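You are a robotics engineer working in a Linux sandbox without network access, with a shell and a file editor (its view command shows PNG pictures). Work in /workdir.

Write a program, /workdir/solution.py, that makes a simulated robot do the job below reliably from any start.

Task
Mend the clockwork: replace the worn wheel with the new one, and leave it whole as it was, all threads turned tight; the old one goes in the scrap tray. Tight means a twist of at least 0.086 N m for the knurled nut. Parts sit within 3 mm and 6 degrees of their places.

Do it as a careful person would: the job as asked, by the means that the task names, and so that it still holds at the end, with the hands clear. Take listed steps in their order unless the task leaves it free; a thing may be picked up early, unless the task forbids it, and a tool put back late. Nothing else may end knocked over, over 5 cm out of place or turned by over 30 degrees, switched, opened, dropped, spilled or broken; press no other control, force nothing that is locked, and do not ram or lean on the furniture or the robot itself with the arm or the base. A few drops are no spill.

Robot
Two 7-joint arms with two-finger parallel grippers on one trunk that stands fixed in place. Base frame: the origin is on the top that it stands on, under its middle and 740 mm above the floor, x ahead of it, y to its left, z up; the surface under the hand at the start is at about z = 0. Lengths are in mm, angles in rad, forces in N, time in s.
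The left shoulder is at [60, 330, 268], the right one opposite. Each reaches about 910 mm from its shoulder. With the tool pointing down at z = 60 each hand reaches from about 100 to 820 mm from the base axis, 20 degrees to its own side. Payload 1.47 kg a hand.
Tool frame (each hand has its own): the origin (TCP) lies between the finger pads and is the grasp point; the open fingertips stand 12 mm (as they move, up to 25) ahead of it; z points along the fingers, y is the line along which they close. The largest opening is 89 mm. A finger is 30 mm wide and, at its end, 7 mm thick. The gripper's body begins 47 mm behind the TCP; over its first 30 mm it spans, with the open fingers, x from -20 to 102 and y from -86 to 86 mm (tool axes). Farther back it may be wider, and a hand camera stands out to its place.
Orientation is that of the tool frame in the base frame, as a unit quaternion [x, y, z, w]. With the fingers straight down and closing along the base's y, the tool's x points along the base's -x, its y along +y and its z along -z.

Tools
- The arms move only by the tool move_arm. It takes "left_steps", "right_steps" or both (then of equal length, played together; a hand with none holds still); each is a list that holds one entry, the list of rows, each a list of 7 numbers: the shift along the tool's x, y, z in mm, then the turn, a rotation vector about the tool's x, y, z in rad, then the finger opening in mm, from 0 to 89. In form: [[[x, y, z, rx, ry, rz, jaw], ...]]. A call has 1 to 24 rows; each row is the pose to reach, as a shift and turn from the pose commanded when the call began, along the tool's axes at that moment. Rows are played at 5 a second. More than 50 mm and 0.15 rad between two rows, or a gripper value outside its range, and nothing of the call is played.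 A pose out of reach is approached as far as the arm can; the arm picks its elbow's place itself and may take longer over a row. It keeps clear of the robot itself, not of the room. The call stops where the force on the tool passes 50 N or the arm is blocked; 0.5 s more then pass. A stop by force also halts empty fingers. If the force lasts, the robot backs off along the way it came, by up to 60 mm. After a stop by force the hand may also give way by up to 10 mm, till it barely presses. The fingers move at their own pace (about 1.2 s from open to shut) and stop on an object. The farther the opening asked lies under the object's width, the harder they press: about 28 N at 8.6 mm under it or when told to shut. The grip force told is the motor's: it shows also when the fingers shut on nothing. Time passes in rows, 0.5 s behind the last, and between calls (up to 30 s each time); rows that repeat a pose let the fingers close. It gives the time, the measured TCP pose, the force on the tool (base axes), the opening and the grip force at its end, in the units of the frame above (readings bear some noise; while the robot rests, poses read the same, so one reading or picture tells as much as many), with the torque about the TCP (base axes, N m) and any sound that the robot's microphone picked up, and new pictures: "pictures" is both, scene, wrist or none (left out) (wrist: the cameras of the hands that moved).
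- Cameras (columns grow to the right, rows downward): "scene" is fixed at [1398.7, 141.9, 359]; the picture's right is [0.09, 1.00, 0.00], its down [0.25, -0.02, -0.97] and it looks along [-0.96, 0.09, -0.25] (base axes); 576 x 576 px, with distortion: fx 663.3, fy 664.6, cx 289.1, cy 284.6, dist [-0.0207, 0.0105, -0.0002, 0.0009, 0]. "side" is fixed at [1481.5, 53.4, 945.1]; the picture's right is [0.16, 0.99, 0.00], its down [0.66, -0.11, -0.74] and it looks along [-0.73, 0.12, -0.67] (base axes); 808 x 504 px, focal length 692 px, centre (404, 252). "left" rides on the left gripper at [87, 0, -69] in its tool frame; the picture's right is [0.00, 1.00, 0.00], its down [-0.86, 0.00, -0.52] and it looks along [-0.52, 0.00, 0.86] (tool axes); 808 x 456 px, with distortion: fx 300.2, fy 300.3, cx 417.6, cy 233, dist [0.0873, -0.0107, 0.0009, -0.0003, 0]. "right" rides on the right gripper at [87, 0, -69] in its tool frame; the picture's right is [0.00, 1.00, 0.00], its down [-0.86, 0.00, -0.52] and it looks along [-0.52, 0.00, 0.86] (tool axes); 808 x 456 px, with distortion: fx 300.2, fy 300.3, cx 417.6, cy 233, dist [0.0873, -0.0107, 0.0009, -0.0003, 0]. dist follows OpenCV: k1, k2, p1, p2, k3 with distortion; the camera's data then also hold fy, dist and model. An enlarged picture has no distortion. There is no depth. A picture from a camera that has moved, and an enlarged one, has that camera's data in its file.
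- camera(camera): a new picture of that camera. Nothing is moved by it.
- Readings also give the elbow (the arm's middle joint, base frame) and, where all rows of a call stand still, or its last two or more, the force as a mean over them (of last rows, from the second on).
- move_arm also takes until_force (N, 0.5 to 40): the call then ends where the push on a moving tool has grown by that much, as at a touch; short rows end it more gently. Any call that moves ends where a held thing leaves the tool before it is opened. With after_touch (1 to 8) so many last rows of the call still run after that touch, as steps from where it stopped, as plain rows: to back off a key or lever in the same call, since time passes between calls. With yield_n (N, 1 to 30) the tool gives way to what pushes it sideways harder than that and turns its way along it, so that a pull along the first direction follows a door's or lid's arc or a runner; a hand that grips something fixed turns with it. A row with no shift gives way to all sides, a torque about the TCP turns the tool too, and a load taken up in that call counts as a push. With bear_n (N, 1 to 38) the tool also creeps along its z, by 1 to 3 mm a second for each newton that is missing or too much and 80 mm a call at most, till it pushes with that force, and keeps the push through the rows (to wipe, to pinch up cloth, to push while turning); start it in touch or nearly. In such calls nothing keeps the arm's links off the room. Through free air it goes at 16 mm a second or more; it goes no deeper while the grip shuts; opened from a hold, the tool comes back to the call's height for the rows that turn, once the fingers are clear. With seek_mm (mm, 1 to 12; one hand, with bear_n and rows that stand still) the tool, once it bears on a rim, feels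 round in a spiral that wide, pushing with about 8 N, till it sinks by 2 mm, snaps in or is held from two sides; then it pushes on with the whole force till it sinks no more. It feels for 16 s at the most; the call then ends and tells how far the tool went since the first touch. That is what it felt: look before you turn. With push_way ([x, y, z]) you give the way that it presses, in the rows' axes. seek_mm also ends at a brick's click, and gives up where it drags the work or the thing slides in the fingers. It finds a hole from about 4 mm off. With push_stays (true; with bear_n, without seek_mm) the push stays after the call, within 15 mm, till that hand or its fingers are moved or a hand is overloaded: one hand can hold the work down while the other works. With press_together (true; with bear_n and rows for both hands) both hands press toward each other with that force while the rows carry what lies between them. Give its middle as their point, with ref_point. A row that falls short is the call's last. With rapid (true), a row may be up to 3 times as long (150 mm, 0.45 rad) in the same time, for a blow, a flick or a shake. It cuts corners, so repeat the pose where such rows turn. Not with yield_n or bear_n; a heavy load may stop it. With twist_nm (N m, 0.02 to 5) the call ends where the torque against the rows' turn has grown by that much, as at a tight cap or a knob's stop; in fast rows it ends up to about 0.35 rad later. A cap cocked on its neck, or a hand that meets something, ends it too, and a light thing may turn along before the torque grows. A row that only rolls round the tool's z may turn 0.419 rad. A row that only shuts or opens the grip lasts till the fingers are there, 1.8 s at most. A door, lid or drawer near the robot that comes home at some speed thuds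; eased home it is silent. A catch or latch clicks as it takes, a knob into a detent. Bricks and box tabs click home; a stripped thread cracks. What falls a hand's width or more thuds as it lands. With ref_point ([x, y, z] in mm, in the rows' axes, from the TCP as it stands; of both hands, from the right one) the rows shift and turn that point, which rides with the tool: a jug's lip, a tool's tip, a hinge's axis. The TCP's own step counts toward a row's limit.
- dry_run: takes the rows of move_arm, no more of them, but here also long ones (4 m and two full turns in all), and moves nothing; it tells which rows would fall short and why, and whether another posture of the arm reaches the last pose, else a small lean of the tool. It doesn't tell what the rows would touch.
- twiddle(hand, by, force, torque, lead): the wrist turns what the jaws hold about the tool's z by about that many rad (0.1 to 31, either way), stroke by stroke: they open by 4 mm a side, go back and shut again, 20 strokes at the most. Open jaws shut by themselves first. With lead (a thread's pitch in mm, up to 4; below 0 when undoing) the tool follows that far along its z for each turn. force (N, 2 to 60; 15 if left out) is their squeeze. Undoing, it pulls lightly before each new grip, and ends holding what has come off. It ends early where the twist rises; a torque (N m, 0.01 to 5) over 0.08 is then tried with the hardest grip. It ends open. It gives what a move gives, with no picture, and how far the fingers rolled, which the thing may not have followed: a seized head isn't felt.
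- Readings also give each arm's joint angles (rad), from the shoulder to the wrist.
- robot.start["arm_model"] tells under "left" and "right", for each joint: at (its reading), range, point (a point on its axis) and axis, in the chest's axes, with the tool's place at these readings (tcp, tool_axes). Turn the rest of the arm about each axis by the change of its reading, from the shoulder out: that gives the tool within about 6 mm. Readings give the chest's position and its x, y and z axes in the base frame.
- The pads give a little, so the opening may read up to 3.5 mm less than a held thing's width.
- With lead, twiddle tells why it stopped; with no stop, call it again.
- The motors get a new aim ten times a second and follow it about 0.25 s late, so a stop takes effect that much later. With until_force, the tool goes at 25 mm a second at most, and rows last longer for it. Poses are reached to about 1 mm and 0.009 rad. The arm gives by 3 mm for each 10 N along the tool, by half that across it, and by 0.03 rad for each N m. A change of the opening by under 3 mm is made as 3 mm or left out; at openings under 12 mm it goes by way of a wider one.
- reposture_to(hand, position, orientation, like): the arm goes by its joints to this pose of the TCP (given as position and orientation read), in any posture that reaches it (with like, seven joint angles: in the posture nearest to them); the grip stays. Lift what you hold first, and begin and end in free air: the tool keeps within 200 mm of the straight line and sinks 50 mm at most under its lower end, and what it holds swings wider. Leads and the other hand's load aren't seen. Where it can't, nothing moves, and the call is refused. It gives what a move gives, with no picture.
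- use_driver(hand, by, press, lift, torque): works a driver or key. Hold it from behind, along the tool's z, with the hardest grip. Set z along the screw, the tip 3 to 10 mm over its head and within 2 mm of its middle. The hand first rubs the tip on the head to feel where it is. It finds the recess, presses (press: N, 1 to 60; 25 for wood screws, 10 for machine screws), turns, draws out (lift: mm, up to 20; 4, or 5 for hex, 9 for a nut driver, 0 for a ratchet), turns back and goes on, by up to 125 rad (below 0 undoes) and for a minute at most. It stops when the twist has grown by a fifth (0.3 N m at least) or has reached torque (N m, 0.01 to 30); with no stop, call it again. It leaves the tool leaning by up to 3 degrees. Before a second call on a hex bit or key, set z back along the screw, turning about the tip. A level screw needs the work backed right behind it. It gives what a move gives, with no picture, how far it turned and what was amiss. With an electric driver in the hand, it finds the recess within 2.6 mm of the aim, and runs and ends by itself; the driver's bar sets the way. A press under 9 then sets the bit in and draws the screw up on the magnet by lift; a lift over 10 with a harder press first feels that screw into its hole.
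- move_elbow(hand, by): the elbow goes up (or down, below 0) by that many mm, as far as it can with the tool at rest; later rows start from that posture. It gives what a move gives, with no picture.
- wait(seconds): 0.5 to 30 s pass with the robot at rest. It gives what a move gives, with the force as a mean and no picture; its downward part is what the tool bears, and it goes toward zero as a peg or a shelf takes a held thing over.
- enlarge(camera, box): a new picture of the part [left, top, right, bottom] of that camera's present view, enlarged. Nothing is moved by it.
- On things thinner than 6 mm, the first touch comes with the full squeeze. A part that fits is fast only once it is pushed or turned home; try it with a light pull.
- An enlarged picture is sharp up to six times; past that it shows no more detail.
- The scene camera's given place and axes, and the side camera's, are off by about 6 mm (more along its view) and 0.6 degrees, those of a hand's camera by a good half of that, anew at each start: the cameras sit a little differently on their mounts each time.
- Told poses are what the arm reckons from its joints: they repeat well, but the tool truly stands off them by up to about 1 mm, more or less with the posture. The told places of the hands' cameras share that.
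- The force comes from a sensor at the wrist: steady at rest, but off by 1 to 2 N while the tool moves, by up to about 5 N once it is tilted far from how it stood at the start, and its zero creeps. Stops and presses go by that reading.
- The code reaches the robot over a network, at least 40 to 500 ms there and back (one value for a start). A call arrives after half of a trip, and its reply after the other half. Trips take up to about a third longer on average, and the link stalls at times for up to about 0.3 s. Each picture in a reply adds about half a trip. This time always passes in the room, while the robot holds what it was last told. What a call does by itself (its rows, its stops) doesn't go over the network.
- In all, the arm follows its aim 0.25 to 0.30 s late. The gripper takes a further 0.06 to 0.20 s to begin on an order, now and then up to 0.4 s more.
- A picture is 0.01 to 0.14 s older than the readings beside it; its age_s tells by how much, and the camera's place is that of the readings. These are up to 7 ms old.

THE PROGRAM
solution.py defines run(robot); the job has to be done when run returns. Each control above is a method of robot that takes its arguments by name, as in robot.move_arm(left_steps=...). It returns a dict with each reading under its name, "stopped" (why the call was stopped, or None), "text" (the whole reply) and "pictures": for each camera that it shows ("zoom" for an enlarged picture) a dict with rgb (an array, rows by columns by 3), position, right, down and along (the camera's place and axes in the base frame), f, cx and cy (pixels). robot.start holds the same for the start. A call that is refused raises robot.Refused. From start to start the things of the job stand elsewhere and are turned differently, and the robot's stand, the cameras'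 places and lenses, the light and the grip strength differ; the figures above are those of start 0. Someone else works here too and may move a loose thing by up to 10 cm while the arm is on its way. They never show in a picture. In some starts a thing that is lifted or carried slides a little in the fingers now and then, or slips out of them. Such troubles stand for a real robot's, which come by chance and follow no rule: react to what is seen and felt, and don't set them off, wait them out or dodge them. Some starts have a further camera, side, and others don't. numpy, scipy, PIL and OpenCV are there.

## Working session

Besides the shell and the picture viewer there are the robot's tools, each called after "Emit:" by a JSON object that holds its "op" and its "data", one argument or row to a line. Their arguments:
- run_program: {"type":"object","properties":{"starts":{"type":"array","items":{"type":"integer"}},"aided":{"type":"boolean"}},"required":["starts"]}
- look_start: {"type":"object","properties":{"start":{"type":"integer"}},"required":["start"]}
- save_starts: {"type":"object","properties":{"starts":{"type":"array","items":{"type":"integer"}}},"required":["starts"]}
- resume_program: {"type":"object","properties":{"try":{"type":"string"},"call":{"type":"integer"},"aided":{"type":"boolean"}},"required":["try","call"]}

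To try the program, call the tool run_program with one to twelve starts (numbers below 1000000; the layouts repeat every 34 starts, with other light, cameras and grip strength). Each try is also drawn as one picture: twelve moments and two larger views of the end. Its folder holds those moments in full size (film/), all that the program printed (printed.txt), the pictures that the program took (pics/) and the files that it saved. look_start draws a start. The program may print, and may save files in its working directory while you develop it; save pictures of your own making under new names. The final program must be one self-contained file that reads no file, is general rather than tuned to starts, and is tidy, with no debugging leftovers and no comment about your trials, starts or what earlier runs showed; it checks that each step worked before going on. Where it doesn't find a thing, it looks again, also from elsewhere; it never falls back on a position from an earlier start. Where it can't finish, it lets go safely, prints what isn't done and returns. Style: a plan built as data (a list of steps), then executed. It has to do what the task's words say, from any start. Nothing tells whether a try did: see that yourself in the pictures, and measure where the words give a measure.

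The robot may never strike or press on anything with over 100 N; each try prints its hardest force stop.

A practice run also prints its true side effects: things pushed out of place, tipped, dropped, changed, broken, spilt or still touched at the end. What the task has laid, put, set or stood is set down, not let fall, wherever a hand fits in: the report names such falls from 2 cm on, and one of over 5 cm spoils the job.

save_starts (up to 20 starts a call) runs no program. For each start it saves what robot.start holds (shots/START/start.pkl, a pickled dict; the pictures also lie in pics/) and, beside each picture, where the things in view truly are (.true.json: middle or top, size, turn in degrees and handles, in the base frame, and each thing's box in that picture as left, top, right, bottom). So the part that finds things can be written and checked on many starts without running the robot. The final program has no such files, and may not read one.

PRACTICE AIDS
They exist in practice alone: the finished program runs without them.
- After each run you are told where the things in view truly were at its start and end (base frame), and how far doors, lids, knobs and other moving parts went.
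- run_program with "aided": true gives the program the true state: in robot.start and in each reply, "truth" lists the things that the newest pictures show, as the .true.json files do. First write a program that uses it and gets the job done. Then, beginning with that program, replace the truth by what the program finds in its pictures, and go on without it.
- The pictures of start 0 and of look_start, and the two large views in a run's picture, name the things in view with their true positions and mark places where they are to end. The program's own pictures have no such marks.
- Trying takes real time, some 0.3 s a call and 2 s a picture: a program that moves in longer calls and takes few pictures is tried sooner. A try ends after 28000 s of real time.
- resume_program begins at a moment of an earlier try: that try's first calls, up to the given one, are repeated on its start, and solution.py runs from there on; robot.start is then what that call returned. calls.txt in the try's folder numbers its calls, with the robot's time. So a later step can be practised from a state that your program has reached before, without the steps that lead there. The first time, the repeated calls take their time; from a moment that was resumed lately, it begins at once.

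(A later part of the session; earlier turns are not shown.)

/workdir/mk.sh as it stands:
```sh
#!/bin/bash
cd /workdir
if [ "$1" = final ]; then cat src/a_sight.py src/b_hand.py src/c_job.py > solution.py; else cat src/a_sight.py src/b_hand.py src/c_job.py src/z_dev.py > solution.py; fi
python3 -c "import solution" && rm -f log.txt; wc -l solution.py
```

```bash
cd /workdir && ./mk.sh && wc -l solution.py && cat src/c_job.py
```

```text
1550 solution.py
1550 solution.py


# --------------------------------------------------------------------- job

CLEAR = 142.0  # the empty hand passes over everything with its TCP this high
BERTH, HEADROOM = 20.0, 14.0  # what a load keeps from other things, sideways and upwards
ROOM = 10.5  # the fingers open by this much about a part, and are told to shut by as much under it
STROKE = 170.0  # a turn of the wrist that keeps the camera on the free side
MOST_TILT = 67.0  # of the hand, just over the table
UPRIGHT = 70.0  # a part whose axis rises more steeply stands
OPEN_TABLE = (-350, -110)  # left of the board, where the hand has room to tilt
TIGHT = 0.1  # N m, with a margin over what is asked
GRIP_TURNS = (0, -90, -45, -135, -180, 45, 90, 135)
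MISSES = [(0, 0), (0, 0), (-1.2, 0), (1.2, 0), (0, 1.2), (0, -1.2)]
SURVEY_VIEWS = [(-30, -110), (-130, -140), (50, -140)]
JEWEL_VIEWS = [(-40, -20, 250, -90), (40, -20, 250, 0), (4, 0, 160, 0),
               (4, 0, 160, -90), (4, 0, 160, -180), (4, 0, 250, -180)]


class Job:
    def __init__(self, robot):
        self.robot, self.hand = robot, Hand(robot, 'left')
        arbor = Pin((24, 0))
        self.parts = {part.name: part for part in (
            Part('near nut', NUT, Pin((-92, 0))), Part('far nut', NUT, Pin((92, 0))),
            Part('bridge', BRIDGE, Pin((0, 0))), Part('escape wheel', ESCAPE, Pin((54, 0))),
            Part('worn wheel', WORN, arbor), Part('new wheel', WHEEL, arbor, 'loose'))}
        self.mount, self.gains = np.zeros(6), np.ones(3)
        self.board = self.clock = self.tray = self.ground = self.hold = None
        self.strays, self.sides = [], cycle((-90, 0, -180))
        self.first_view = View(robot.start['pictures']['left']), self.hand.position, self.hand.axes

    # Looking

    def look(self):
        return View(self.robot.camera(camera='left')['pictures']['left'], self.mount, self.gains)

    def zoom(self, centre, half, yaw=0.0):
        """An enlarged picture of a level rectangle."""
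        view, position, axes = self.first_view
        u, v = np.array([[-1, 1, 1, -1], [-1, -1, 1, 1]]) * np.reshape(half, (2, 1))
        corners = (Frame(centre, yaw).at(u, v, centre[2]) - self.hand.position) @ self.hand.axes
        pixels = view.remount(self.mount).pixels(corners @ axes.T + position)
        size = np.array(view.rgb.shape[1::-1])
        span = size * np.clip((np.ptp(pixels, axis=0) / size).max(), 1 / 6, 1)
        low = np.clip((pixels.min(0) + pixels.max(0) - span) / 2, 0, size - span)
        reply = self.robot.enlarge(camera='left', box=np.r_[low, np.minimum(low + span, size)].tolist())
        return View(reply['pictures']['zoom'], self.mount, self.gains)

    def sight(self, kind, near, reach):
        """The top of an upright part, taken to be level with `near`; None if it isn't there."""
        yaw = bearing(self.hand.axes[:, 0])
        if kind is BRIDGE:
            view = self.zoom(near, (JEWELS[-1] + reach + 5, reach + 5), yaw)
            level = near[2] + JEWEL_TOP - kind.seat
            jewels = find_jewels(view, level_with(near, level), yaw, reach)
            if jewels is None:
                return None
            way, top = np.polyfit(jewels[1], view.on_plane(jewels[0], level), 1)
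            return Sighting(level_with(top, near[2]), bearing(way), view.eye)
        view = self.zoom(near, (reach + 8, reach + 8), yaw)
        top, score = find_rings(view, near, kind.rings, reach)
        least = 0.6 if kind is NUT else 0.32 if self.clock.beyond(near, PLINTH) < 0 else 0.42
        return Sighting(top, yaw, view.eye) if score > least else None

    def sight_rest(self, part, near, like=None):
        view = self.zoom(near, (50, 45), bearing(self.hand.axes[:, 0]) + 90)
        large = [block for block in self.blocks(part) if max(block.half) > NUT.radius]
        return Silhouette(view, part.kind, near, self.ground.level(near), self.hand.fingers(), large).fit(like)

    def survey(self, views=SURVEY_VIEWS):
        """Look over the whole work from high up."""
        for u, v in views:
            axes = pointing_down(self.clock.yaw - 90)
            self.travel(self.hand.within_reach(self.clock.at(u, v, 340), axes), axes)
            if self.take_in(self.look()):
                return
        raise Trouble('the board and the clockwork are not to be seen')

    def take_in(self, view):
        board = find_board(view)
        clock = board and find_plate(view, board)
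        if not clock:
            return False
        known = self.clock
        if not known or apart(clock.origin, known.origin) > 4 or abs(wrap(clock.yaw - known.yaw)) > 2:
            self.clock = clock
        self.board, self.ground = board, Ground(view, board, self.clock)
        self.tray = find_tray(view, board.origin, 280)
        self.strays = self.ground.strays(self.blocks() + self.tray_blocks())
        return True

    def track_clock(self):
        """Measure the clockwork's place anew, since it is loose."""
        for u in (19, 10, 28):
            self.travel(self.clock.at(u, 0, 150), pointing_down(self.clock.yaw))
            clock = fit_plate(self.look(), self.clock)
            if clock:
                self.clock = clock
                return
            self.survey()
        raise Trouble("the clockwork's plate is not to be seen")

    def sight_on_pin(self, part):
        """The top of a part that is on its pin, however high; None if it isn't there."""
        self.hand.jaw = part.kind.width + ROOM
        self.track_clock()
        seat = self.clock.at(*part.pin.seen, part.kind.seat)
        self.travel(seat + 55 * UP, pointing_down(self.clock.yaw))
        found = self.sight(part.kind, seat, 10)
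        if not found or part.pin.held is None:
            return found and found.top
        rise = (seat - found.top)[:2] @ found.slant[:2] / (found.slant[:2] @ found.slant[:2])
        top = found.top + rise * found.slant
        if apart(top, seat) > 2.5 or rise < -3:
            return None
        return top if rise > 2 else found.top

    def pinpoint(self, part):
        """Look at a loose part from two heights, for its exact place. False if it doesn't stand there."""
        kind, top, yaw, sightings = part.kind, part.top, part.yaw, []
        self.hand.jaw = kind.width + ROOM
        if kind is not BRIDGE:
            poses = [(top + kind.depth * UP, pointing_down(self.clock.yaw + turn)) for turn in GRIP_TURNS]
            yaw = bearing(poses[self.handiest(part, poses, self.hand.jaw)][1][:, 0])
        for height, reach in ((115, 22), (55, 8)):
            self.travel(top + height * UP, pointing_down(yaw))
            found = self.sight(kind, top, reach)
            if not found:
                return False
            top, yaw = found.top, found.yaw
            sightings.append(found)
        first, last = sightings
        gap, closing = (last.top - first.top)[:2], (first.slant - last.slant)[:2]
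        rise = gap @ closing / (closing @ closing)
        foot = top[2] + rise - kind.height
        level = min((0.0, BOARD_TOP), key=lambda z: abs(foot - z))
        if abs(foot - level) > 4.5 or np.linalg.norm(gap - rise * closing) > 1.5:
            return False
        part.top, part.yaw = top + (level + kind.height - top[2]) * last.slant, yaw
        return True

    def candidates(self, part):
        """The top and yaw of whatever looks like this part, from one viewpoint after another."""
        for view in SURVEY_VIEWS:
            self.survey([view])
            yield from self.ground.likely_places(part, self.blocks(part))

    def search(self, part):
        """Find a part that isn't where it was thought to be, and have it stand upright."""
        for part.top, part.yaw in self.candidates(part):
            if (part.kind is BRIDGE or self.stand_up(part)) and self.pinpoint(part):
                part.state = 'loose'
                return
        raise Trouble(f'the {part.name} is not to be found')

    def shift_in_hand(self):
        """How far the held part seems to have moved since it was gripped, in the tool's frame."""
        hand, hold = self.hand, self.hold
        self.check_hold()
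        top = hand.position + hand.axes @ hold.top
        found = self.sight(hold.part.kind, top, 8)
        return (found.top - top) @ hand.axes if found else np.full(3, np.inf)

    # Moving and gripping

    def blocks(self, but=None):
        """The room taken by the clockwork, the leaflet and the parts, but for one."""
        clock = self.clock
        blocks = [Block(clock, PLINTH, PLATE_TOP), Block(clock, (75, 28), WHEEL.entry)]
        for top in (60, 120, 190, 260):
            middle = clock.at(0, LEAFLET_FOOT + (top - 60) / 3 + 100, 0)
            blocks.append(Block(Frame(middle, clock.yaw), (310, 100), top))
        for part in self.parts.values():
            pin = Frame(clock.at(*part.pin.seen, 0), clock.yaw)
            if part.kind is NUT:
                blocks.append(Block(pin, (8, 8), NUT.entry))
            if part is not but and part.state == 'seated':
                blocks.append(Block(pin, part.kind.half, part.kind.seat))
            if part is not but and part.state == 'loose' and part.top is not None:
                blocks.append(Block(Frame(part.top, part.yaw), part.kind.half, part.top[2]))
        return blocks

    def tray_blocks(self):
        return [Block(self.tray, TRAY, TRAY_RIM)] if self.tray else []

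    def obstacles(self, part):
        """All that the hand has to keep off while it deals with this part."""
        strays = [stray for stray in self.strays if not stray.under(part.top, 0)]
        return self.blocks(part) + self.tray_blocks() + strays + [Block(self.board, BOARD, BOARD_TOP)]

    def handiest(self, part, poses, opening):
        """Which of these poses within reach is the first where the hand is least crowded."""
        obstacles, shape = self.obstacles(part), hand_shape(opening)
        crowding = [sum(block.covers(position + shape @ axes.T).sum() for block in obstacles)
                    for position, axes in poses]
        for index in np.argsort(crowding, kind='stable'):
            if self.hand.posture(*poses[index]) is not None:
                return index
        raise Trouble(f'there is no room or reach for the {part.name}')

    def route(self, goal):
        """The corners of a short way for the load that runs as little as it can over the clockwork."""
        clock, span = self.clock, PLINTH + self.hold.part.kind.radius
        start, goal = level_with(self.hand.aim, 0), level_with(goal, 0)
        side, front = span + BERTH + 2
        lane = [clock.at(np.clip(clock.of(end)[0], -side, side), -front, 0) for end in (start, goal)]

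        def cost(corners):
            over = (clock.beyond(np.linspace(corners[:-1], corners[1:], 30), span) < 0).mean(0)
            return np.linalg.norm(np.diff(corners, axis=0), axis=1) @ (1 + 4 * over)

        return min((np.array([start, *via, goal]) for via in ([], lane[:1], lane[1:], lane)), key=cost)

    def low_way(self, goal, axes):
        """Rows that keep the load just over what it passes, so that a fall would be a short one."""
        hand, hold = self.hand, self.hold
        rows = hand.sweep(self.route(goal), axes, 15)
        obstacles, shape, heights = self.obstacles(hold.part), hand_shape(hold.width), []
        for point, turned, _ in rows:
            points = point + np.vstack([shape @ turned.T, hold.outline(turned)])
            below = np.max([block.top * block.under(points, BERTH) for block in obstacles], axis=0)
            heights.append((below + HEADROOM - points[:, 2]).max())
        heights[0], heights[-1] = max(heights[0], hand.aim[2]), max(heights[-1], goal[2])
        ramps = 25 * np.abs(np.subtract.outer(range(len(rows)), range(len(rows))))
        return [(level_with(point, z), turned, jaw)
                for (point, turned, jaw), z in zip(rows, (heights - ramps).max(1))]

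    def travel(self, position, axes):
        """Go to a pose: with an empty hand high over everything, with a load as low as is safe."""
        hand, step = self.hand, 20 if self.hold else 40
        if apart(position, hand.aim) > 6 or np.abs(axes - hand.aim_axes).max() > 0.1:
            ends = [level_with(end, max(end[2], CLEAR)) for end in (hand.aim, position)]
            way = self.low_way(position, axes) if self.hold else hand.sweep(ends, axes, step)
            hand.follow(hand.line(way[0][0], hand.aim_axes, step) + way)
            hand.keep_elbow_up()
            if way[-1][0][2] == position[2]:
                return
        hand.move(position, axes, step)

    def still_holds(self):
        return self.hold and abs(self.hand.width - self.hold.width) <= 3

    def check_hold(self):
        if not self.still_holds():
            raise Trouble(f'the {self.hold.part.name} is not between the fingers')

    def descend(self, part, position, slack=1.5):
        hand = self.hand
        if hand.feel(position[2], 4, 4):
            if hand.position[2] > position[2] + slack:
                raise Trouble(f'the fingers met something on their way to the {part.name}')
            hand.nudge(UP)

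    def shut_on(self, part, width):
        self.hand.set_jaw(width - ROOM)
        if abs(self.hand.width - width) > 3:
            raise Trouble(f'the fingers missed the {part.name}')

    def note_hold(self, part, top):
        """See how an upright part sits between the fingers."""
        hand = self.hand
        found = self.sight(part.kind, top, 8)
        if not found:
            raise Trouble(f'the {part.name} sits badly between the fingers')
        return Hold(part, (found.top - hand.position) @ hand.axes, UP @ hand.axes, hand.width)

    def grip(self, part, yaw):
        """Come down about an upright part and shut the fingers on it."""
        position = part.top + part.kind.depth * UP
        self.travel(position + 30 * UP, pointing_down(yaw))
        self.descend(part, position)
        self.shut_on(part, part.kind.width)
        return self.note_hold(part, part.top)

    def carry(self, hold):
        self.hold, hold.part.state = hold, 'held'

    def release(self, state, room=ROOM):
        """Open the fingers and draw them back."""
        hand = self.hand
        if hand.jaw < hand.width - 2:
            hand.set_jaw(hand.width + room)
        if self.hold:
            part, self.hold = self.hold.part, None
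            part.state, part.yaw = state, bearing(hand.axes[:, 0])
        if hand.aim[2] < CLEAR:
            hand.move(hand.aim - 35 * hand.aim_axes[:, 2], step=12)

    def take(self, part):
        """Get a part into the hand, off its pin or off the table."""
        if part.state == 'seated':
            top = self.sight_on_pin(part)
            if top is not None:
                part.top = top
                return self.take_off(part)
            if part.pin.held is None:
                raise Trouble(f'the {part.name} is not to be seen in the clockwork')
        elif self.pinpoint(part):
< truncated lines 303-346 >
...self.hold.part, poses, self.hold.width + 2 * ROOM)]

    def park(self):
        """Set the held part down on a free spot near its pin."""
        part = self.hold.part
        room, pin = np.maximum(part.kind.half + 18, 40), self.clock.at(*part.pin.seen, 0)
        spots = [(spot, turn) for turn in part.kind.turns
                 for spot in self.ground.free_spots(room, turn, self.hand.shoulder)]
        spots.sort(key=lambda choice: apart(choice[0], pin) + abs(choice[1]))
        self.lower(*self.pick_spot([(spot, pointing_down(self.clock.yaw + turn)) for spot, turn in spots]))
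        self.release('loose')

    def enter(self, part):
        """Set the held part over the tip of its pin, feeling round for it if need be."""
        hand, hold, kind = self.hand, self.hold, part.kind
        tip = kind.entry + kind.height + kind.depth
        for attempt, miss in enumerate(MISSES):
            pin = self.clock.at(*(part.pin.held + miss), 0)
            axes = pointing_down(self.clock.yaw)
            self.travel(level_with(pin, tip + 12), axes)
            shift = self.shift_in_hand()
            if np.linalg.norm(shift) > (2.5 if attempt else 1.2):
                raise Trouble(f'the {part.name} has slid between the fingers')
            foot = hold.top + shift - kind.height * hold.up
            for _ in range(2):
                error = level_with(pin - hand.position - hand.axes @ foot, 0)
                hand.nudge(error - 4 * UP, wrap(self.clock.yaw - bearing(hand.axes[:, 0])) / 2)
            rest = hand.force
            met = hand.feel(tip - 7, 0.7 if kind is NUT else 1.2, 3)
            depth = kind.entry - (hand.position + hand.axes @ foot)[2]
            if (1.2 < depth < 4) if kind is NUT else (not met or depth > 4):
                return rest
            hand.move(level_with(hand.aim, tip + 12), step=5)
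        raise Trouble(f'the {part.name} does not go over its pin')

    def slide_home(self, part, rest):
        hand, kind = self.hand, part.kind
        home = kind.seat - (hand.axes @ self.hold.top)[2]
        if not hand.follow_pin(home + 4, rest):
            hand.feel(home - 3, 1, 5)
        high = hand.position[2] - home
        if high > 2 and high - np.linalg.norm(self.shift_in_hand()) > 2:
            hand.follow_pin(kind.entry + 4 + kind.height + kind.depth, rest)
            raise Trouble(f'the {part.name} does not go down to its seat')

    # Parts that have tipped over

    def look_round(self, part):
        """How a part rests, as seen from one side after another. None if it isn't there."""
        self.hand.jaw = 2 * (part.kind.radius + ROOM)
        for turn in islice(self.sides, 3):
            position, axes = level_with(part.top, 150), pointing_down(self.clock.yaw + turn)
            if self.hand.posture(position, axes) is not None:
                self.travel(position, axes)
                rest = self.sight_rest(part, part.top)
                if rest:
                    return rest
        return None

    def stand_up(self, part):
        """Turn a round part upright, a grip at a time. False if it isn't there."""
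        for _ in range(5):
            rest = self.look_round(part)
            if not rest:
                return False
            part.top = rest.top
            if rest.rise > UPRIGHT:
                part.top = level_with(rest.waist, self.ground.level(rest.waist) + part.kind.height)
                return True
            self.grip_waist(part, rest)
            self.set_down_raised()
        return False

    def grip_waist(self, part, rest):
        """Lift a lying part by its widest section. It may roll, so it is watched to the last."""
        hand, kind = self.hand, part.kind
        waist = np.array([min(kind.radius - 21, 0), 0, 17])
        ways = [pointing_down(rest.heading + turn) for turn in (0, 180)]
        axes = ways[self.handiest(part, [(rest.waist - way @ waist, way) for way in ways], hand.jaw)]
        self.travel(rest.waist - axes @ waist + 50 * UP, axes)
        for height in (35, 0):
            rest = self.sight_rest(part, rest.waist, rest)
            if not rest or rest.rise > UPRIGHT:
                raise Trouble(f'the {part.name} has moved')
            axes = turn_about(UP, np.clip(wrap(rest.heading - bearing(axes[:, 0]), 180), -15, 15)) @ axes
            position = rest.waist - axes @ waist
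            position[2] = max(position[2], self.ground.level(position) + 28)
            hand.play(hand.line(position + height * UP, axes, 15))
            if height:
                self.descend(part, position, 6)
        self.shut_on(part, 2 * kind.radius)
        self.carry(Hold(part, (rest.top - hand.position) @ hand.axes, rest.up @ hand.axes, hand.width))
        hand.move(hand.aim + HEADROOM * UP, step=5)

    def set_down_raised(self):
        """Set a lying part down on the open table, its top raised as far as the hand can tilt.

        The hand tilts only with its camera's side up. A part that is held the
        other way round is set down as it is, ready for a better grip.
        """
        hand, hold = self.hand, self.hold
        tilt = min(np.degrees(np.arccos(-hold.up[2])), MOST_TILT)
        axes = pointing_down(self.clock.yaw - 180) @ turn_about((0, 1, 0), tilt)
        if hold.up[0] < -0.25:
            axes = pointing_down(self.clock.yaw)
        spots = self.ground.free_spots(np.array([55, 55]), 0, hand.shoulder)
        spots.sort(key=lambda spot: apart(spot, self.clock.at(*OPEN_TABLE, 0)))
        spot, _ = self.pick_spot([(spot, axes) for spot in spots])
        upright = pointing_down(bearing(axes[:, 0]))
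        self.travel(self.resting_place(spot, upright) + 20 * UP, upright)
        self.lower(spot, axes)
        self.release('lost', 2 * ROOM)

    # Threads

    def regrip(self, part, centre, yaw):
        """Let go of a nut, roll the wrist to this yaw and grip it again."""
        hand = self.hand
        wide, axes = part.kind.width + ROOM, pointing_down(yaw)
        rows = [(hand.aim, hand.aim_axes, wide), (centre, hand.aim_axes, wide)]
        rows += [(centre, rolled, wide) for _, rolled, _ in hand.line(centre, axes, 40, 0.38)]
        hand.play(rows + [(centre, axes, part.kind.width - ROOM)])
        if abs(hand.width - part.kind.width) > 3:
            raise Trouble(f'the {part.name} is not between the fingers')

    def roll(self, angle, rise, **options):
        """Turn the gripped nut. Returns whether the turn was stopped, and a better guess of its axis."""
        hand = self.hand
        centre = hand.aim + rise * UP
        stopped = hand.play(hand.line(centre, turn_about(UP, angle) @ hand.aim_axes, 40, 0.38), **options)
        return bool(stopped), centre + np.clip(0.08 * level_with(hand.force, 0), -0.4, 0.4)

    def unscrew(self, part):
        hand, lead = self.hand, PITCH * STROKE / 360
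        centre = hand.aim
        for _ in range(24):
            self.regrip(part, centre, self.clock.yaw - STROKE)
            _, centre = self.roll(STROKE, lead)
            if centre[2] > NUT.seat + NUT.depth + 3.2:
                if not hand.feel(centre[2] + 6, 1, 2):
                    return
                hand.play([(centre, hand.aim_axes, hand.jaw)])
        raise Trouble(f'the {part.name} does not come off')

    def screw_down(self, part):
        """Turn a nut that sits on its stud till it is tight."""
        hand, lead = self.hand, PITCH * STROKE / 360
        centre, lowest = hand.aim, NUT.seat + NUT.depth - 1
        part.state, self.hold = 'seated', None
        for _ in range(24):
            met, centre = self.roll(-STROKE, -lead if centre[2] > lowest else 0, twist_nm=TIGHT)
            self.regrip(part, centre, self.clock.yaw)
            if met and centre[2] < lowest + 2.5:
                break
        # A stop by twist rocks the wrist back, so the last stroke runs on till the pads slip.
        for _ in range(6):
            _, centre = self.roll(-STROKE, 0)
            twist = hand.twist
            hand.set_jaw(NUT.width + ROOM)
            if twist - hand.twist >= TIGHT:
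                return
            self.regrip(part, centre, self.clock.yaw)
        raise Trouble(f'the {part.name} does not get tight')

    # The steps of the plan

    def get_ready(self):
        """Swing the right arm aside, and find the work with the left hand's camera."""
        hand, other = self.hand, Hand(self.robot, 'right')
        arm = other.aim - other.shoulder
        swing = min(-15 - bearing(arm), 0)
        turns = [turn_about(UP, angle) for angle in np.linspace(0, swing, int(-swing / 3) + 2)[1:]]
        other.play([(other.shoulder + turn @ arm, turn @ other.aim_axes, other.jaw) for turn in turns])
        hand.move(level_with(hand.aim, max(hand.aim[2], 350)))
        green = np.vstack([green_points(View(picture)) for picture in self.robot.start['pictures'].values()])
        guesses = [np.median(green, axis=0)] if len(green) > 1000 else []
        for guess in guesses + [(x, y) for y in (150, -50, 300) for x in (450, 620)]:
            axes = pointing_down(-45)
            hand.reposture(hand.within_reach(level_with(guess, 340), axes), axes)
            view = self.look()
            if find_board(view):
                self.gains = self.gains * board_gains(view)
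                if self.take_in(View(view.picture, self.mount, self.gains)):
                    return
        raise Trouble('the clockwork is not to be found')

    def calibrate(self):
        """Learn how the camera truly sits on the hand."""
        sightings = []
        for u, v, z, turn in JEWEL_VIEWS:
            self.travel(self.clock.at(u, v, z), pointing_down(self.clock.yaw + turn))
            middle = self.clock.at(0, 0, JEWEL_TOP)
            view = self.zoom(middle, (JEWELS[-1] + 20, 20), self.clock.yaw)
            jewels = find_jewels(view, middle, self.clock.yaw, 25)
            if jewels:
                sightings.append((view, *jewels))
        fit = len(sightings) >= 5 and fit_mount(sightings, self.clock)
        if not fit:
            self.survey()
            raise Trouble("the bridge's jewels are not seen well enough")
        self.mount, self.clock = fit

    def find_spare(self, name):
        part = self.parts[name]
        found = next(self.candidates(part), None)
        if not found:
            raise Trouble(f'the {name} is not to be found')
        part.top, part.yaw = found

    def set_aside(self, name):
        part = self.parts[name]
        if part.state != 'loose':
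            self.survey()
            self.take(part)
            self.park()

    def survey_tray(self):
        for view in SURVEY_VIEWS:
            self.survey([view])
            if self.tray:
                return self.tray
        raise Trouble('the scrap tray is not to be found')

    def is_in_tray(self, part):
        tray = self.survey_tray()
        return any(tray.beyond(top, TRAY) < 0 for top, _ in self.ground.likely_places(part, self.blocks(part)))

    def scrap(self, name):
        part, hand = self.parts[name], self.hand
        if part.state == 'scrapped':
            return
        middle = self.survey_tray().origin
        self.take(part)
        inward = level_with(hand.shoulder - middle, 0) / apart(hand.shoulder, middle)
        spot = level_with(middle + 10 * inward, self.ground.level(middle) + TRAY_FLOOR)
        for lean in (0, 10, 15, 20, 25, 30):
            axes = turn_about(np.cross(UP, inward), lean) @ pointing_down(self.clock.yaw - 45)
            joints = hand.posture(spot + 20 * UP - 35 * axes[:, 2], axes)
            if joints is not None and joints[1] < 0.85:
                break
        self.travel(self.resting_place(spot, axes) + 45 * UP, axes)
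        tray = find_tray(self.look(), middle, 60)
        if not tray or apart(tray.origin, middle) > 15:
            raise Trouble('the scrap tray has moved')
        self.lower(spot, axes)
        self.release('lost')
        if not self.is_in_tray(part):
            raise Trouble(f'the {name} is not in the scrap tray')
        part.state = 'scrapped'

    def put_on(self, name):
        """Set a part over its pin and down on its seat; screw it tight if it is a nut."""
        part = self.parts[name]
        self.survey()
        self.track_clock()
        self.take(part)
        rest = self.enter(part)
        if part.kind is NUT:
            self.screw_down(part)
        else:
            self.slide_home(part, rest)
        self.release('seated')
        top = self.sight_on_pin(part)
        if top is None or top[2] > part.kind.seat + 1:
            raise Trouble(f'the {name} is not down on its seat')

    def withdraw(self):
        self.travel(self.clock.at(-30, -110, 280), pointing_down(self.clock.yaw - 90))

    def let_go(self):
        """Set down what the hand holds, and draw the fingers back."""
        if self.still_holds():
            self.park()
        else:
            self.release('lost')

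    def recover(self):
        """Free the hand after a step has gone wrong, and find out what has become of a lost part."""
        self.let_go()
        for part in self.parts.values():
            if part.state != 'lost':
                continue
            if part.kind is WORN and self.is_in_tray(part):
                part.state = 'scrapped'
            elif self.sight_on_pin(part) is not None:
                part.state = 'seated'
            else:
                self.search(part)


PLAN = [
    ('find the clockwork', Job.get_ready),
    ('calibrate the hand camera', Job.calibrate),
    ('find the new wheel', Job.find_spare, 'new wheel'),
    ('unscrew the near nut', Job.set_aside, 'near nut'),
    ('unscrew the far nut', Job.set_aside, 'far nut'),
    ('lift off the bridge', Job.set_aside, 'bridge'),
    ('lift off the escape wheel', Job.set_aside, 'escape wheel'),
    ('put the worn wheel in the scrap tray', Job.scrap, 'worn wheel'),
    ('fit the new wheel', Job.put_on, 'new wheel'),
    ('refit the escape wheel', Job.put_on, 'escape wheel'),
    ('refit the bridge', Job.put_on, 'bridge'),
    ('screw the far nut tight', Job.put_on, 'far nut'),
    ('screw the near nut tight', Job.put_on, 'near nut'),
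    ('take the hand clear', Job.withdraw),
]
TRIES = 10


def attempt(job, task, action, *arguments):
    """Do a step, freeing the hand and beginning anew after each trouble. True if it got done."""
    for again in range(TRIES):
        try:
            if again:
                job.recover()
            action(job, *arguments)
            return True
        except (Trouble, job.robot.Refused) as trouble:
            print(f'{task}: {trouble}')
    return False


def run(robot):
    job = Job(robot)
    for index, step in enumerate(PLAN):
        if not attempt(job, *step):
            print('Not done:', '; '.join(task for task, *_ in PLAN[index:]))
            if job.clock:
                attempt(job, 'let go', Job.let_go)
                attempt(job, *PLAN[-1])
            return
    print('The clockwork is mended.')
```

```bash
cd /workdir && cat src/b_hand.py
```

```text
# ------------------------------------------------------------------ motion

class Trouble(Exception):
    """A step has gone wrong."""


class Hand:
    """One arm: its readings, the pose that it was last told, and its moves."""

    def __init__(self, robot, side):
        self.robot, self.side = robot, side
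        self.read(robot.start)
        self.aim, self.aim_axes, self.jaw = self.position, self.axes, self.width
        model, chest = robot.start['arm_model'][side], np.array(robot.start['chest axes'])
        self.model_joints = np.array(model['at'])
        self.model_pivots = robot.start['chest position'] + np.array(model['point']) @ chest
        self.model_spindles = np.array(model['axis']) @ chest
        self.model_tool = (robot.start['chest position'] + np.array(model['tcp']) @ chest,
                           (np.array(model['tool_axes']) @ chest).T)
        self.shoulder, self.ranges = self.model_pivots[0], np.array(model['range']).T

    def read(self, reply):
        self.position = np.array(reply[self.side + '_position'], float)
        self.axes = Rotation.from_quat(reply[self.side + '_orientation']).as_matrix()
        self.force = np.array(reply[self.side + '_contact_force'], float)
        self.twist = reply[self.side + '_wrist_torque'][2]
        self.width = reply[self.side + '_width']
        self.joints = reply[self.side + '_joint angles']
        return reply

    def play(self, poses, **options):
        """Go through (position, axes, opening) rows. Returns the reason of a stop, if any."""
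        for first in range(0, len(poses), 24):
            rows = [[*(position - self.aim) @ self.aim_axes,
                     *Rotation.from_matrix(self.aim_axes.T @ axes).as_rotvec(), jaw]
                    for position, axes, jaw in poses[first:first + 24]]
            steps = {self.side + '_steps': [np.array(rows).tolist()]}
            stopped = self.read(self.robot.move_arm(**steps, **options))['stopped']
            position, axes, self.jaw = poses[first:first + 24][-1]
            if not stopped:
                self.aim, self.aim_axes = position, axes
                continue
            way = position - self.aim
            if "row's line" in stopped and way.any():
                self.aim = self.aim + way * ((self.position - self.aim) @ way) / (way @ way)
            else:
                self.aim, self.aim_axes = self.position, self.axes
            if 'left the tool' in stopped:
                raise Trouble('it slipped out of the fingers')
            return stopped
        return None

    def line(self, position, axes, step, turn=0.14):
        """The rows of a straight move."""
        spin = Rotation.from_matrix(self.aim_axes.T @ axes).as_rotvec()
        count = max(int(np.ceil(max(np.linalg.norm(position - self.aim) / step, np.linalg.norm(spin) / turn))), 1)
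        return [(self.aim + (position - self.aim) * share,
                 self.aim_axes @ Rotation.from_rotvec(spin * share).as_matrix(), self.jaw)
                for share in np.arange(1, count + 1) / count]

    def sweep(self, corners, axes, step):
        """The rows of a move along a chain of points, turning the way that does not wind up the wrist."""
        run = np.r_[0, np.cumsum(np.linalg.norm(np.diff(corners, axis=0), axis=1))]
        before, after = bearing(corners[0] - self.shoulder), bearing(corners[-1] - self.shoulder)
        turn = wrap(bearing(axes[:, 0]) - after) - wrap(bearing(self.aim_axes[:, 0]) - before)
        turn += wrap(after - before)
        tilt = Rotation.from_matrix((turn_about(UP, turn) @ self.aim_axes).T @ axes)
        count = int(max(run[-1] / step, (np.radians(abs(turn)) + tilt.magnitude()) / 0.125)) + 1
        return [(np.array([np.interp(share * run[-1], run, line) for line in np.transpose(corners)]),
                 turn_about(UP, share * turn) @ self.aim_axes
                 @ Rotation.from_rotvec(share * tilt.as_rotvec()).as_matrix(), self.jaw)
                for share in np.linspace(0, 1, count + 1)]

    def move(self, position, axes=None, step=30.0):
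        self.follow(self.line(position, self.aim_axes if axes is None else axes, step))

    def follow(self, rows):
        """Move through free air."""
        stopped = self.play(rows + rows[-1:])
        if stopped or np.linalg.norm(self.position - self.aim) > 6:
            self.aim, self.aim_axes = self.position, self.axes
            raise Trouble(f'the {self.side} hand did not get where it was sent ({stopped or "out of reach"})')
        drift = Rotation.from_matrix(self.axes @ self.aim_axes.T).as_rotvec()
        self.aim = self.aim + 0.2 * (self.position - self.aim)
        self.aim_axes = Rotation.from_rotvec(0.2 * drift).as_matrix() @ self.aim_axes

    def nudge(self, shift, turn=0.0):
        """Shift the aim a little, and turn it about the upright."""
        self.play([(self.aim + shift, turn_about(UP, turn) @ self.aim_axes, self.jaw)])

    def feel(self, z, step, force):
        """Go straight up or down to the height z. True if something was met on the way."""
        return bool(self.play(self.line(level_with(self.aim, z), self.aim_axes, step), until_force=force))

    def set_jaw(self, opening):
        self.play([(self.aim, self.aim_axes, opening)])

    def follow_pin(self, z, rest):
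        """Slide the load along its pin to the height z, giving way sideways.

        `rest` is the force as read in free air. True if the way stays barred.
        """
        stops = 0
        while abs(z - self.aim[2]) > 0.5 and stops < 3:
            push = level_with(self.force - rest, 0)
            if np.linalg.norm(push) > 1:
                self.nudge(np.clip(0.2 * push, -0.8, 0.8))
            stops += self.feel(self.aim[2] + np.clip(z - self.aim[2], -12, 12), 2.5, 7)
        return stops == 3

    def forward(self, joints):
        """The tool's pose at these joint angles, with each joint's pivot and axis."""
        turn, shift, pivots, spindles = np.eye(3), np.zeros(3), [], []
        for pivot, spindle, angle in zip(self.model_pivots, self.model_spindles, joints - self.model_joints):
            pivots.append(turn @ pivot + shift)
            spindles.append(turn @ spindle)
            own = Rotation.from_rotvec(spindle * angle).as_matrix()
            turn, shift = turn @ own, shift + turn @ (pivot - own @ pivot)
        return turn @ self.model_tool[0] + shift, turn @ self.model_tool[1], np.array(pivots), np.array(spindles)

    def posture(self, position, axes):
        """Joint angles for a pose with the elbow straight up; None if there are none."""
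        joints, free = np.array([0, 0.2, 0, 1.4, 0, 1.2, 0]), [0, 1, 3, 4, 5, 6]
        for _ in range(100):
            tcp, tool, pivots, spindles = self.forward(joints)
            error = np.r_[(position - tcp) / 300, Rotation.from_matrix(axes @ tool.T).as_rotvec()]
            if np.linalg.norm(error) < 1e-3:
                spare = np.minimum(joints - self.ranges[0], self.ranges[1] - joints)
                return joints if spare.min() > 0.2 else None
            slope = np.c_[np.cross(spindles, tcp - pivots) / 300, spindles][free].T
            change = slope.T @ np.linalg.solve(slope @ slope.T + 1e-3 * np.eye(6), error)
            joints[free] += change * min(1, 0.3 / np.abs(change).max())
        return None

    def within_reach(self, position, axes):
        """The position, drawn in towards the shoulder till the arm has some reach to spare."""
        inward = level_with(self.shoulder - position, 0) / apart(self.shoulder, position)
        for step in range(0, 400, 20):
            if self.posture(position + (step - 20) * inward, axes) is not None:
                return position + step * inward
        raise Trouble('the place is out of reach')

    def fingers(self):
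        """Corners that enclose each finger."""
        corners = np.array([(x, self.width / 2 + y, z) for x in (-17, 17)
                            for y, z in ((-1, 27), (11, 27), (-1, -30), (40, -30))])
        return [self.position + corners * (1, side, 1) @ self.axes.T for side in (-1, 1)]

    def keep_elbow_up(self):
        """Raise the elbow if it has sunk to one side, where the forearm could meet things."""
        elbow, _, wrist = self.forward(self.joints)[2][3:6] - self.shoulder
        if abs(np.cross(wrist, elbow)[2]) > 60 * np.hypot(*wrist[:2]):
            self.read(self.robot.move_elbow(hand=self.side, by=150))

    def reposture(self, position, axes):
        """Go to a pose by the joints, ending with the elbow up, clear of what stands on the table."""
        joints = self.posture(position, axes)
        if joints is None:
            raise Trouble('the place is out of reach')
        self.read(self.robot.reposture_to(hand=self.side, position=position.tolist(), like=joints.tolist(),
                                          orientation=Rotation.from_matrix(axes).as_quat().tolist()))
        self.aim, self.aim_axes = self.position, self.axes
```

```bash
cd /workdir && sed -n 296,350p src/c_job.py; cat src/z_dev.py
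```

```text
                return self.take_off(part)
            if part.pin.held is None:
                raise Trouble(f'the {part.name} is not to be seen in the clockwork')
        elif self.pinpoint(part):
            self.carry(self.grip(part, part.yaw))
            return self.hand.move(self.hand.aim + HEADROOM * UP, step=5)
        part.state = 'lost'
        raise Trouble(f'the {part.name} does not stand where it stood')

    def take_off(self, part):
        """Draw or unscrew a part off its pin. The first time, this teaches where the pin is."""
        hand, kind = self.hand, part.kind
        rest = hand.force
        hold = self.grip(part, self.clock.yaw)
        if part.pin.held is None:
            part.pin.seen = self.clock.of(part.top)[:2]
            part.pin.held = self.clock.of(hand.position + hand.axes @ hold.top)[:2]
        if kind is NUT:
            self.unscrew(part)
            return self.carry(self.note_hold(part, hand.position - kind.depth * UP))
        self.carry(hold)
        if hand.follow_pin(kind.entry + 4 + kind.height + kind.depth, rest):
            hand.follow_pin(kind.seat + kind.depth, rest)
            self.release('seated')
            raise Trouble(f'the {part.name} is stuck on its pin')

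    def resting_place(self, spot, axes):
        """Where the TCP is when the held part rests on this spot."""
        outline = self.hold.outline(axes)
        return spot - level_with(outline.mean(0), outline[:, 2].min())

    def lower(self, spot, axes):
        """Lower the held part till it rests on this spot."""
        hand, hold, goal = self.hand, self.hold, self.resting_place(spot, axes)
        self.travel(goal + 20 * UP, axes)
        self.check_hold()
        hand.feel(goal[2] - 5, 1.2, 3)
        early = hand.position[2] - goal[2]
        if early > 12 or early > 3 and np.linalg.norm(self.shift_in_hand()) < early / 2:
            self.strays.append(Block(Frame(spot), (40, 40), TALLEST))
            raise Trouble(f'something is in the way of the {hold.part.name}')
        hold.part.top = level_with(hand.position + axes @ hold.top, spot[2] + hold.part.kind.height)

    def pick_spot(self, choices):
        """The first of these (spot, axes) that leaves the hand room to set its load down."""
        choices = choices[:450:3]
        poses = [(self.resting_place(spot, axes), axes) for spot, axes in choices]
        return choices[self.handiest(self.hold.part, poses, self.hold.width + 2 * ROOM)]

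    def park(self):
        """Set the held part down on a free spot near its pin."""
        part = self.hold.part
        room, pin = np.maximum(part.kind.half + 18, 40), self.clock.at(*part.pin.seen, 0)
        spots = [(spot, turn) for turn in part.kind.turns
                 for spot in self.ground.free_spots(room, turn, self.hand.shoulder)]


# ---- dev tail
import sys, io, time, pickle, os
np.set_printoptions(precision=2, suppress=True, linewidth=220, legacy='1.25')
_LOG = open('log.txt', 'w'); _S = {'t': 0, 'n': 0}
def _log(*a):
    print('%4d %6.1f' % (_S['n'], _S['t']), *a, file=_LOG); _LOG.flush()
def _wrap(cls, name, after):
    if not hasattr(cls, name): return
    f = getattr(cls, name)
    def g(self, *a, **k):
        r = f(self, *a, **k)
        try: after(self, r, *a, **k)
        except Exception as e: _log('logfail', name, repr(e))
        return r
    setattr(cls, name, g)
def _rd(h, r, reply):
    _S['t'] = reply['clock']; h.reply = reply; _S['hand'] = h
    snd = [l for l in reply.get('text', '').split('\n') if any(w in l.lower() for w in ('sound', 'heard', 'thud', 'crack', 'click'))]
    if snd: _log('SOUND', snd)
_wrap(Hand, 'read', _rd)
def _st(h): return 'p %s e %s F %s Tz %s w %s' % (h.position, h.position - h.aim, h.force, h.twist, h.width)
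_wrap(Hand, 'feel', lambda h, r, z, s, f: _log('  feel to %.1f' % z, r, _st(h)))
_wrap(Hand, 'nudge', lambda h, r, s, t=0: _log('  nudge', s, round(t, 2), _st(h)))
_wrap(Hand, 'set_jaw', lambda h, r, o: _log('  jaw %.0f' % o, _st(h), 'gf', h.reply['left_finger_force']))
_wrap(Job, 'roll', lambda j, r, a, *b, **k: _log('  roll', r[0], 'yaw %.0f' % bearing(j.hand.axes[:, 0]), _st(j.hand), 'c', j.clock.of(r[1])))
_wrap(Job, 'track_clock', lambda j, r: _log(' clock', j.clock.origin[:2], round(j.clock.yaw, 2)))
_wrap(Job, 'sight', lambda j, r, k, near, *a: _log('  sight', None if r is None else (j.clock.of(r.top), (r.top - near) @ j.clock.axes, round(r.yaw, 1))))
_wrap(Job, 'shift_in_hand', lambda j, r: _log('  shift', j.hold.part.name, r))
_wrap(Job, 'note_hold', lambda j, r, p, t: _log('  hold', p.name, r.top, 'tilt', np.degrees(r.up[:2])))
_wrap(Job, 'take_off', lambda j, r, p: _log(' PIN', p.name, p.pin.seen, p.pin.held))
_wrap(Job, 'sight_on_pin', lambda j, r, p: _log(' onpin', p.name, None if r is None else (j.clock.of(r), j.clock.of(r)[:2] - p.pin.seen)))
_wrap(Job, 'pinpoint', lambda j, r, p: _log(' pinpoint', p.name, r, p.top))
_wrap(Job, 'enter', lambda j, r, p: _log(' ENTERED', p.name, _st(j.hand)))
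_wrap(Job, 'slide_home', lambda j, r, p, rest: _log(' HOME', p.name, 'off', j.clock.of(j.hand.position + j.hand.axes @ j.hold.top + 0.2 * level_with(j.hand.force - rest, 0)) - [*p.pin.held, p.kind.seat]))
_wrap(Job, 'lower', lambda j, r, spot, *a: _log(' lower', j.hold.part.name, j.clock.of(spot), _st(j.hand)))
_wrap(Job, 'sight_rest', lambda j, r, k, near, like=None: _log('  rest', r and (j.clock.of(r.waist), round(r.heading - j.clock.yaw), round(r.rise))))
_wrap(Job, 'handiest', lambda j, r, p, poses, o: _log('  handiest', r, 'of', len(poses), j.clock.of(poses[r][0])))
_wrap(Job, 'is_in_tray', lambda j, r, p: _log(' in tray', r))
_wrap(Job, 'grip_waist', lambda j, r, p, rest: _log(' WAIST', j.hold.top, j.hold.up, j.hold.width))
_wrap(Job, 'set_down_raised', lambda j, r: _log(' RAISED', j.hand.joints))
_wrap(Ground, 'likely_places', lambda g, r, p, o: _log('  places', p.name, [g.clock.of(t)[:2] for t, _ in r]))
def _keep(f):
    def g(h):
        q, p = h.joints, h.position; f(h)
        if q is not h.joints: _log('  ELBOW', q, h.joints, h.position - p, h.reply['text'][:0])
    return g
Hand.keep_elbow_up = _keep(Hand.keep_elbow_up)
_fr = find_rings
def find_rings(*a):
    r = _fr(*a); _log('   rings %.2f' % r[1]); return r
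_print = print
def print(*a, **k):
    _print(*a, **k)
    if not k: _log('TROUBLE' if ':' in a[0] else 'SAID', *a, _st(_S['hand']))
def _plate(j, r):
    if j.clock.beyond(j.hand.aim, PLINTH) < 0:
        c = fit_plate(j.look(), j.clock); _log('  platecheck', j.hold.part.name, c and (j.clock.of(c.origin)[:2], round(c.yaw - j.clock.yaw, 2)))
_wrap(Job, 'shift_in_hand', _plate)
_wrap(Job, 'low_way', lambda j, r, g, a: _log('  way', j.hold.part.name, ' '.join('%d,%d,%d' % (*j.clock.of(p)[:2], p[2] + j.hold.outline(x)[:, 2].min()) for p, x, _ in r[::2] + r[-1:])))
_wrap(Job, 'take_in', lambda j, r, v: _log('  strays', r, [(j.clock.of(b.frame.origin)[:2].round(), b.half.round()) for b in j.strays]))
_wrap(Hand, 'follow', lambda h, r, *a, **k: (abs(h.joints[2]) > 0.9 or h.joints[1] > 0.85) and _log('  JOINTS', h.joints))
_ft = find_tray
def find_tray(v, near, reach):
    r = _ft(v, near, reach)
    if reach < 100: _log('  traycheck', r and (r.origin - near)[:2])
    return r
_KINDS = dict(NUT=NUT, WHEEL=WHEEL, ESCAPE=ESCAPE, BRIDGE=BRIDGE)
def _save(j, tag):
    fr = lambda f: f and (f.origin, f.yaw)
    d = dict(n=_S['n'], mount=j.mount, gains=j.gains, board=fr(j.board), clock=fr(j.clock), tray=fr(j.tray),
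             parts={k: (p.pin.seen, p.pin.held, p.state, p.top, p.yaw) for k, p in j.parts.items()},
             aim=(j.hand.aim, j.hand.aim_axes, j.hand.jaw),
             first=({k: (v if k != 'rgb' else v.shape) for k, v in j.first_view[0].picture.items()}, j.first_view[1], j.first_view[2]))
    pickle.dump(d, open('state_%s.pkl' % tag, 'wb'))
def _load(robot, d, aim=True):
    pic = dict(d['first'][0]); pic['rgb'] = np.zeros(pic['rgb'], np.uint8)
    robot.start.setdefault('pictures', {})['left'] = pic
    j = Job(robot); j.first_view = (View(pic), *d['first'][1:])
    j.mount, j.gains = d['mount'], d['gains']
    j.board, j.clock, j.tray = [d[k] and Frame(*d[k]) for k in ('board', 'clock', 'tray')]
    for k, v in d['parts'].items():
        p = j.parts[k]; p.pin.seen, p.pin.held, p.state, p.top, p.yaw = v
    if aim: j.hand.aim, j.hand.aim_axes, j.hand.jaw = d['aim']; _S['n'] = d['n']
    return j
_att = attempt
def attempt(job, *step):
    _log('STEP', step[0])
    r = _att(job, *step)
    if step in PLAN: _save(job, PLAN.index(step) + 1)
    return r
class _Proxy:
    def __init__(s, robot): s._r = robot
    def __getattr__(s, k):
        v = getattr(s._r, k)
        if k in ('start', 'Refused'): return v
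        def g(**kw):
            _S['n'] += 1; r = v(**kw)
            if r.get('stopped') and 'changed by as much' not in r['stopped'] and 'torque grew' not in r['stopped']: _log('STOP', r['stopped'])
            return r
        return g
_run = run
def run(robot):
    _run(_Proxy(robot))
```

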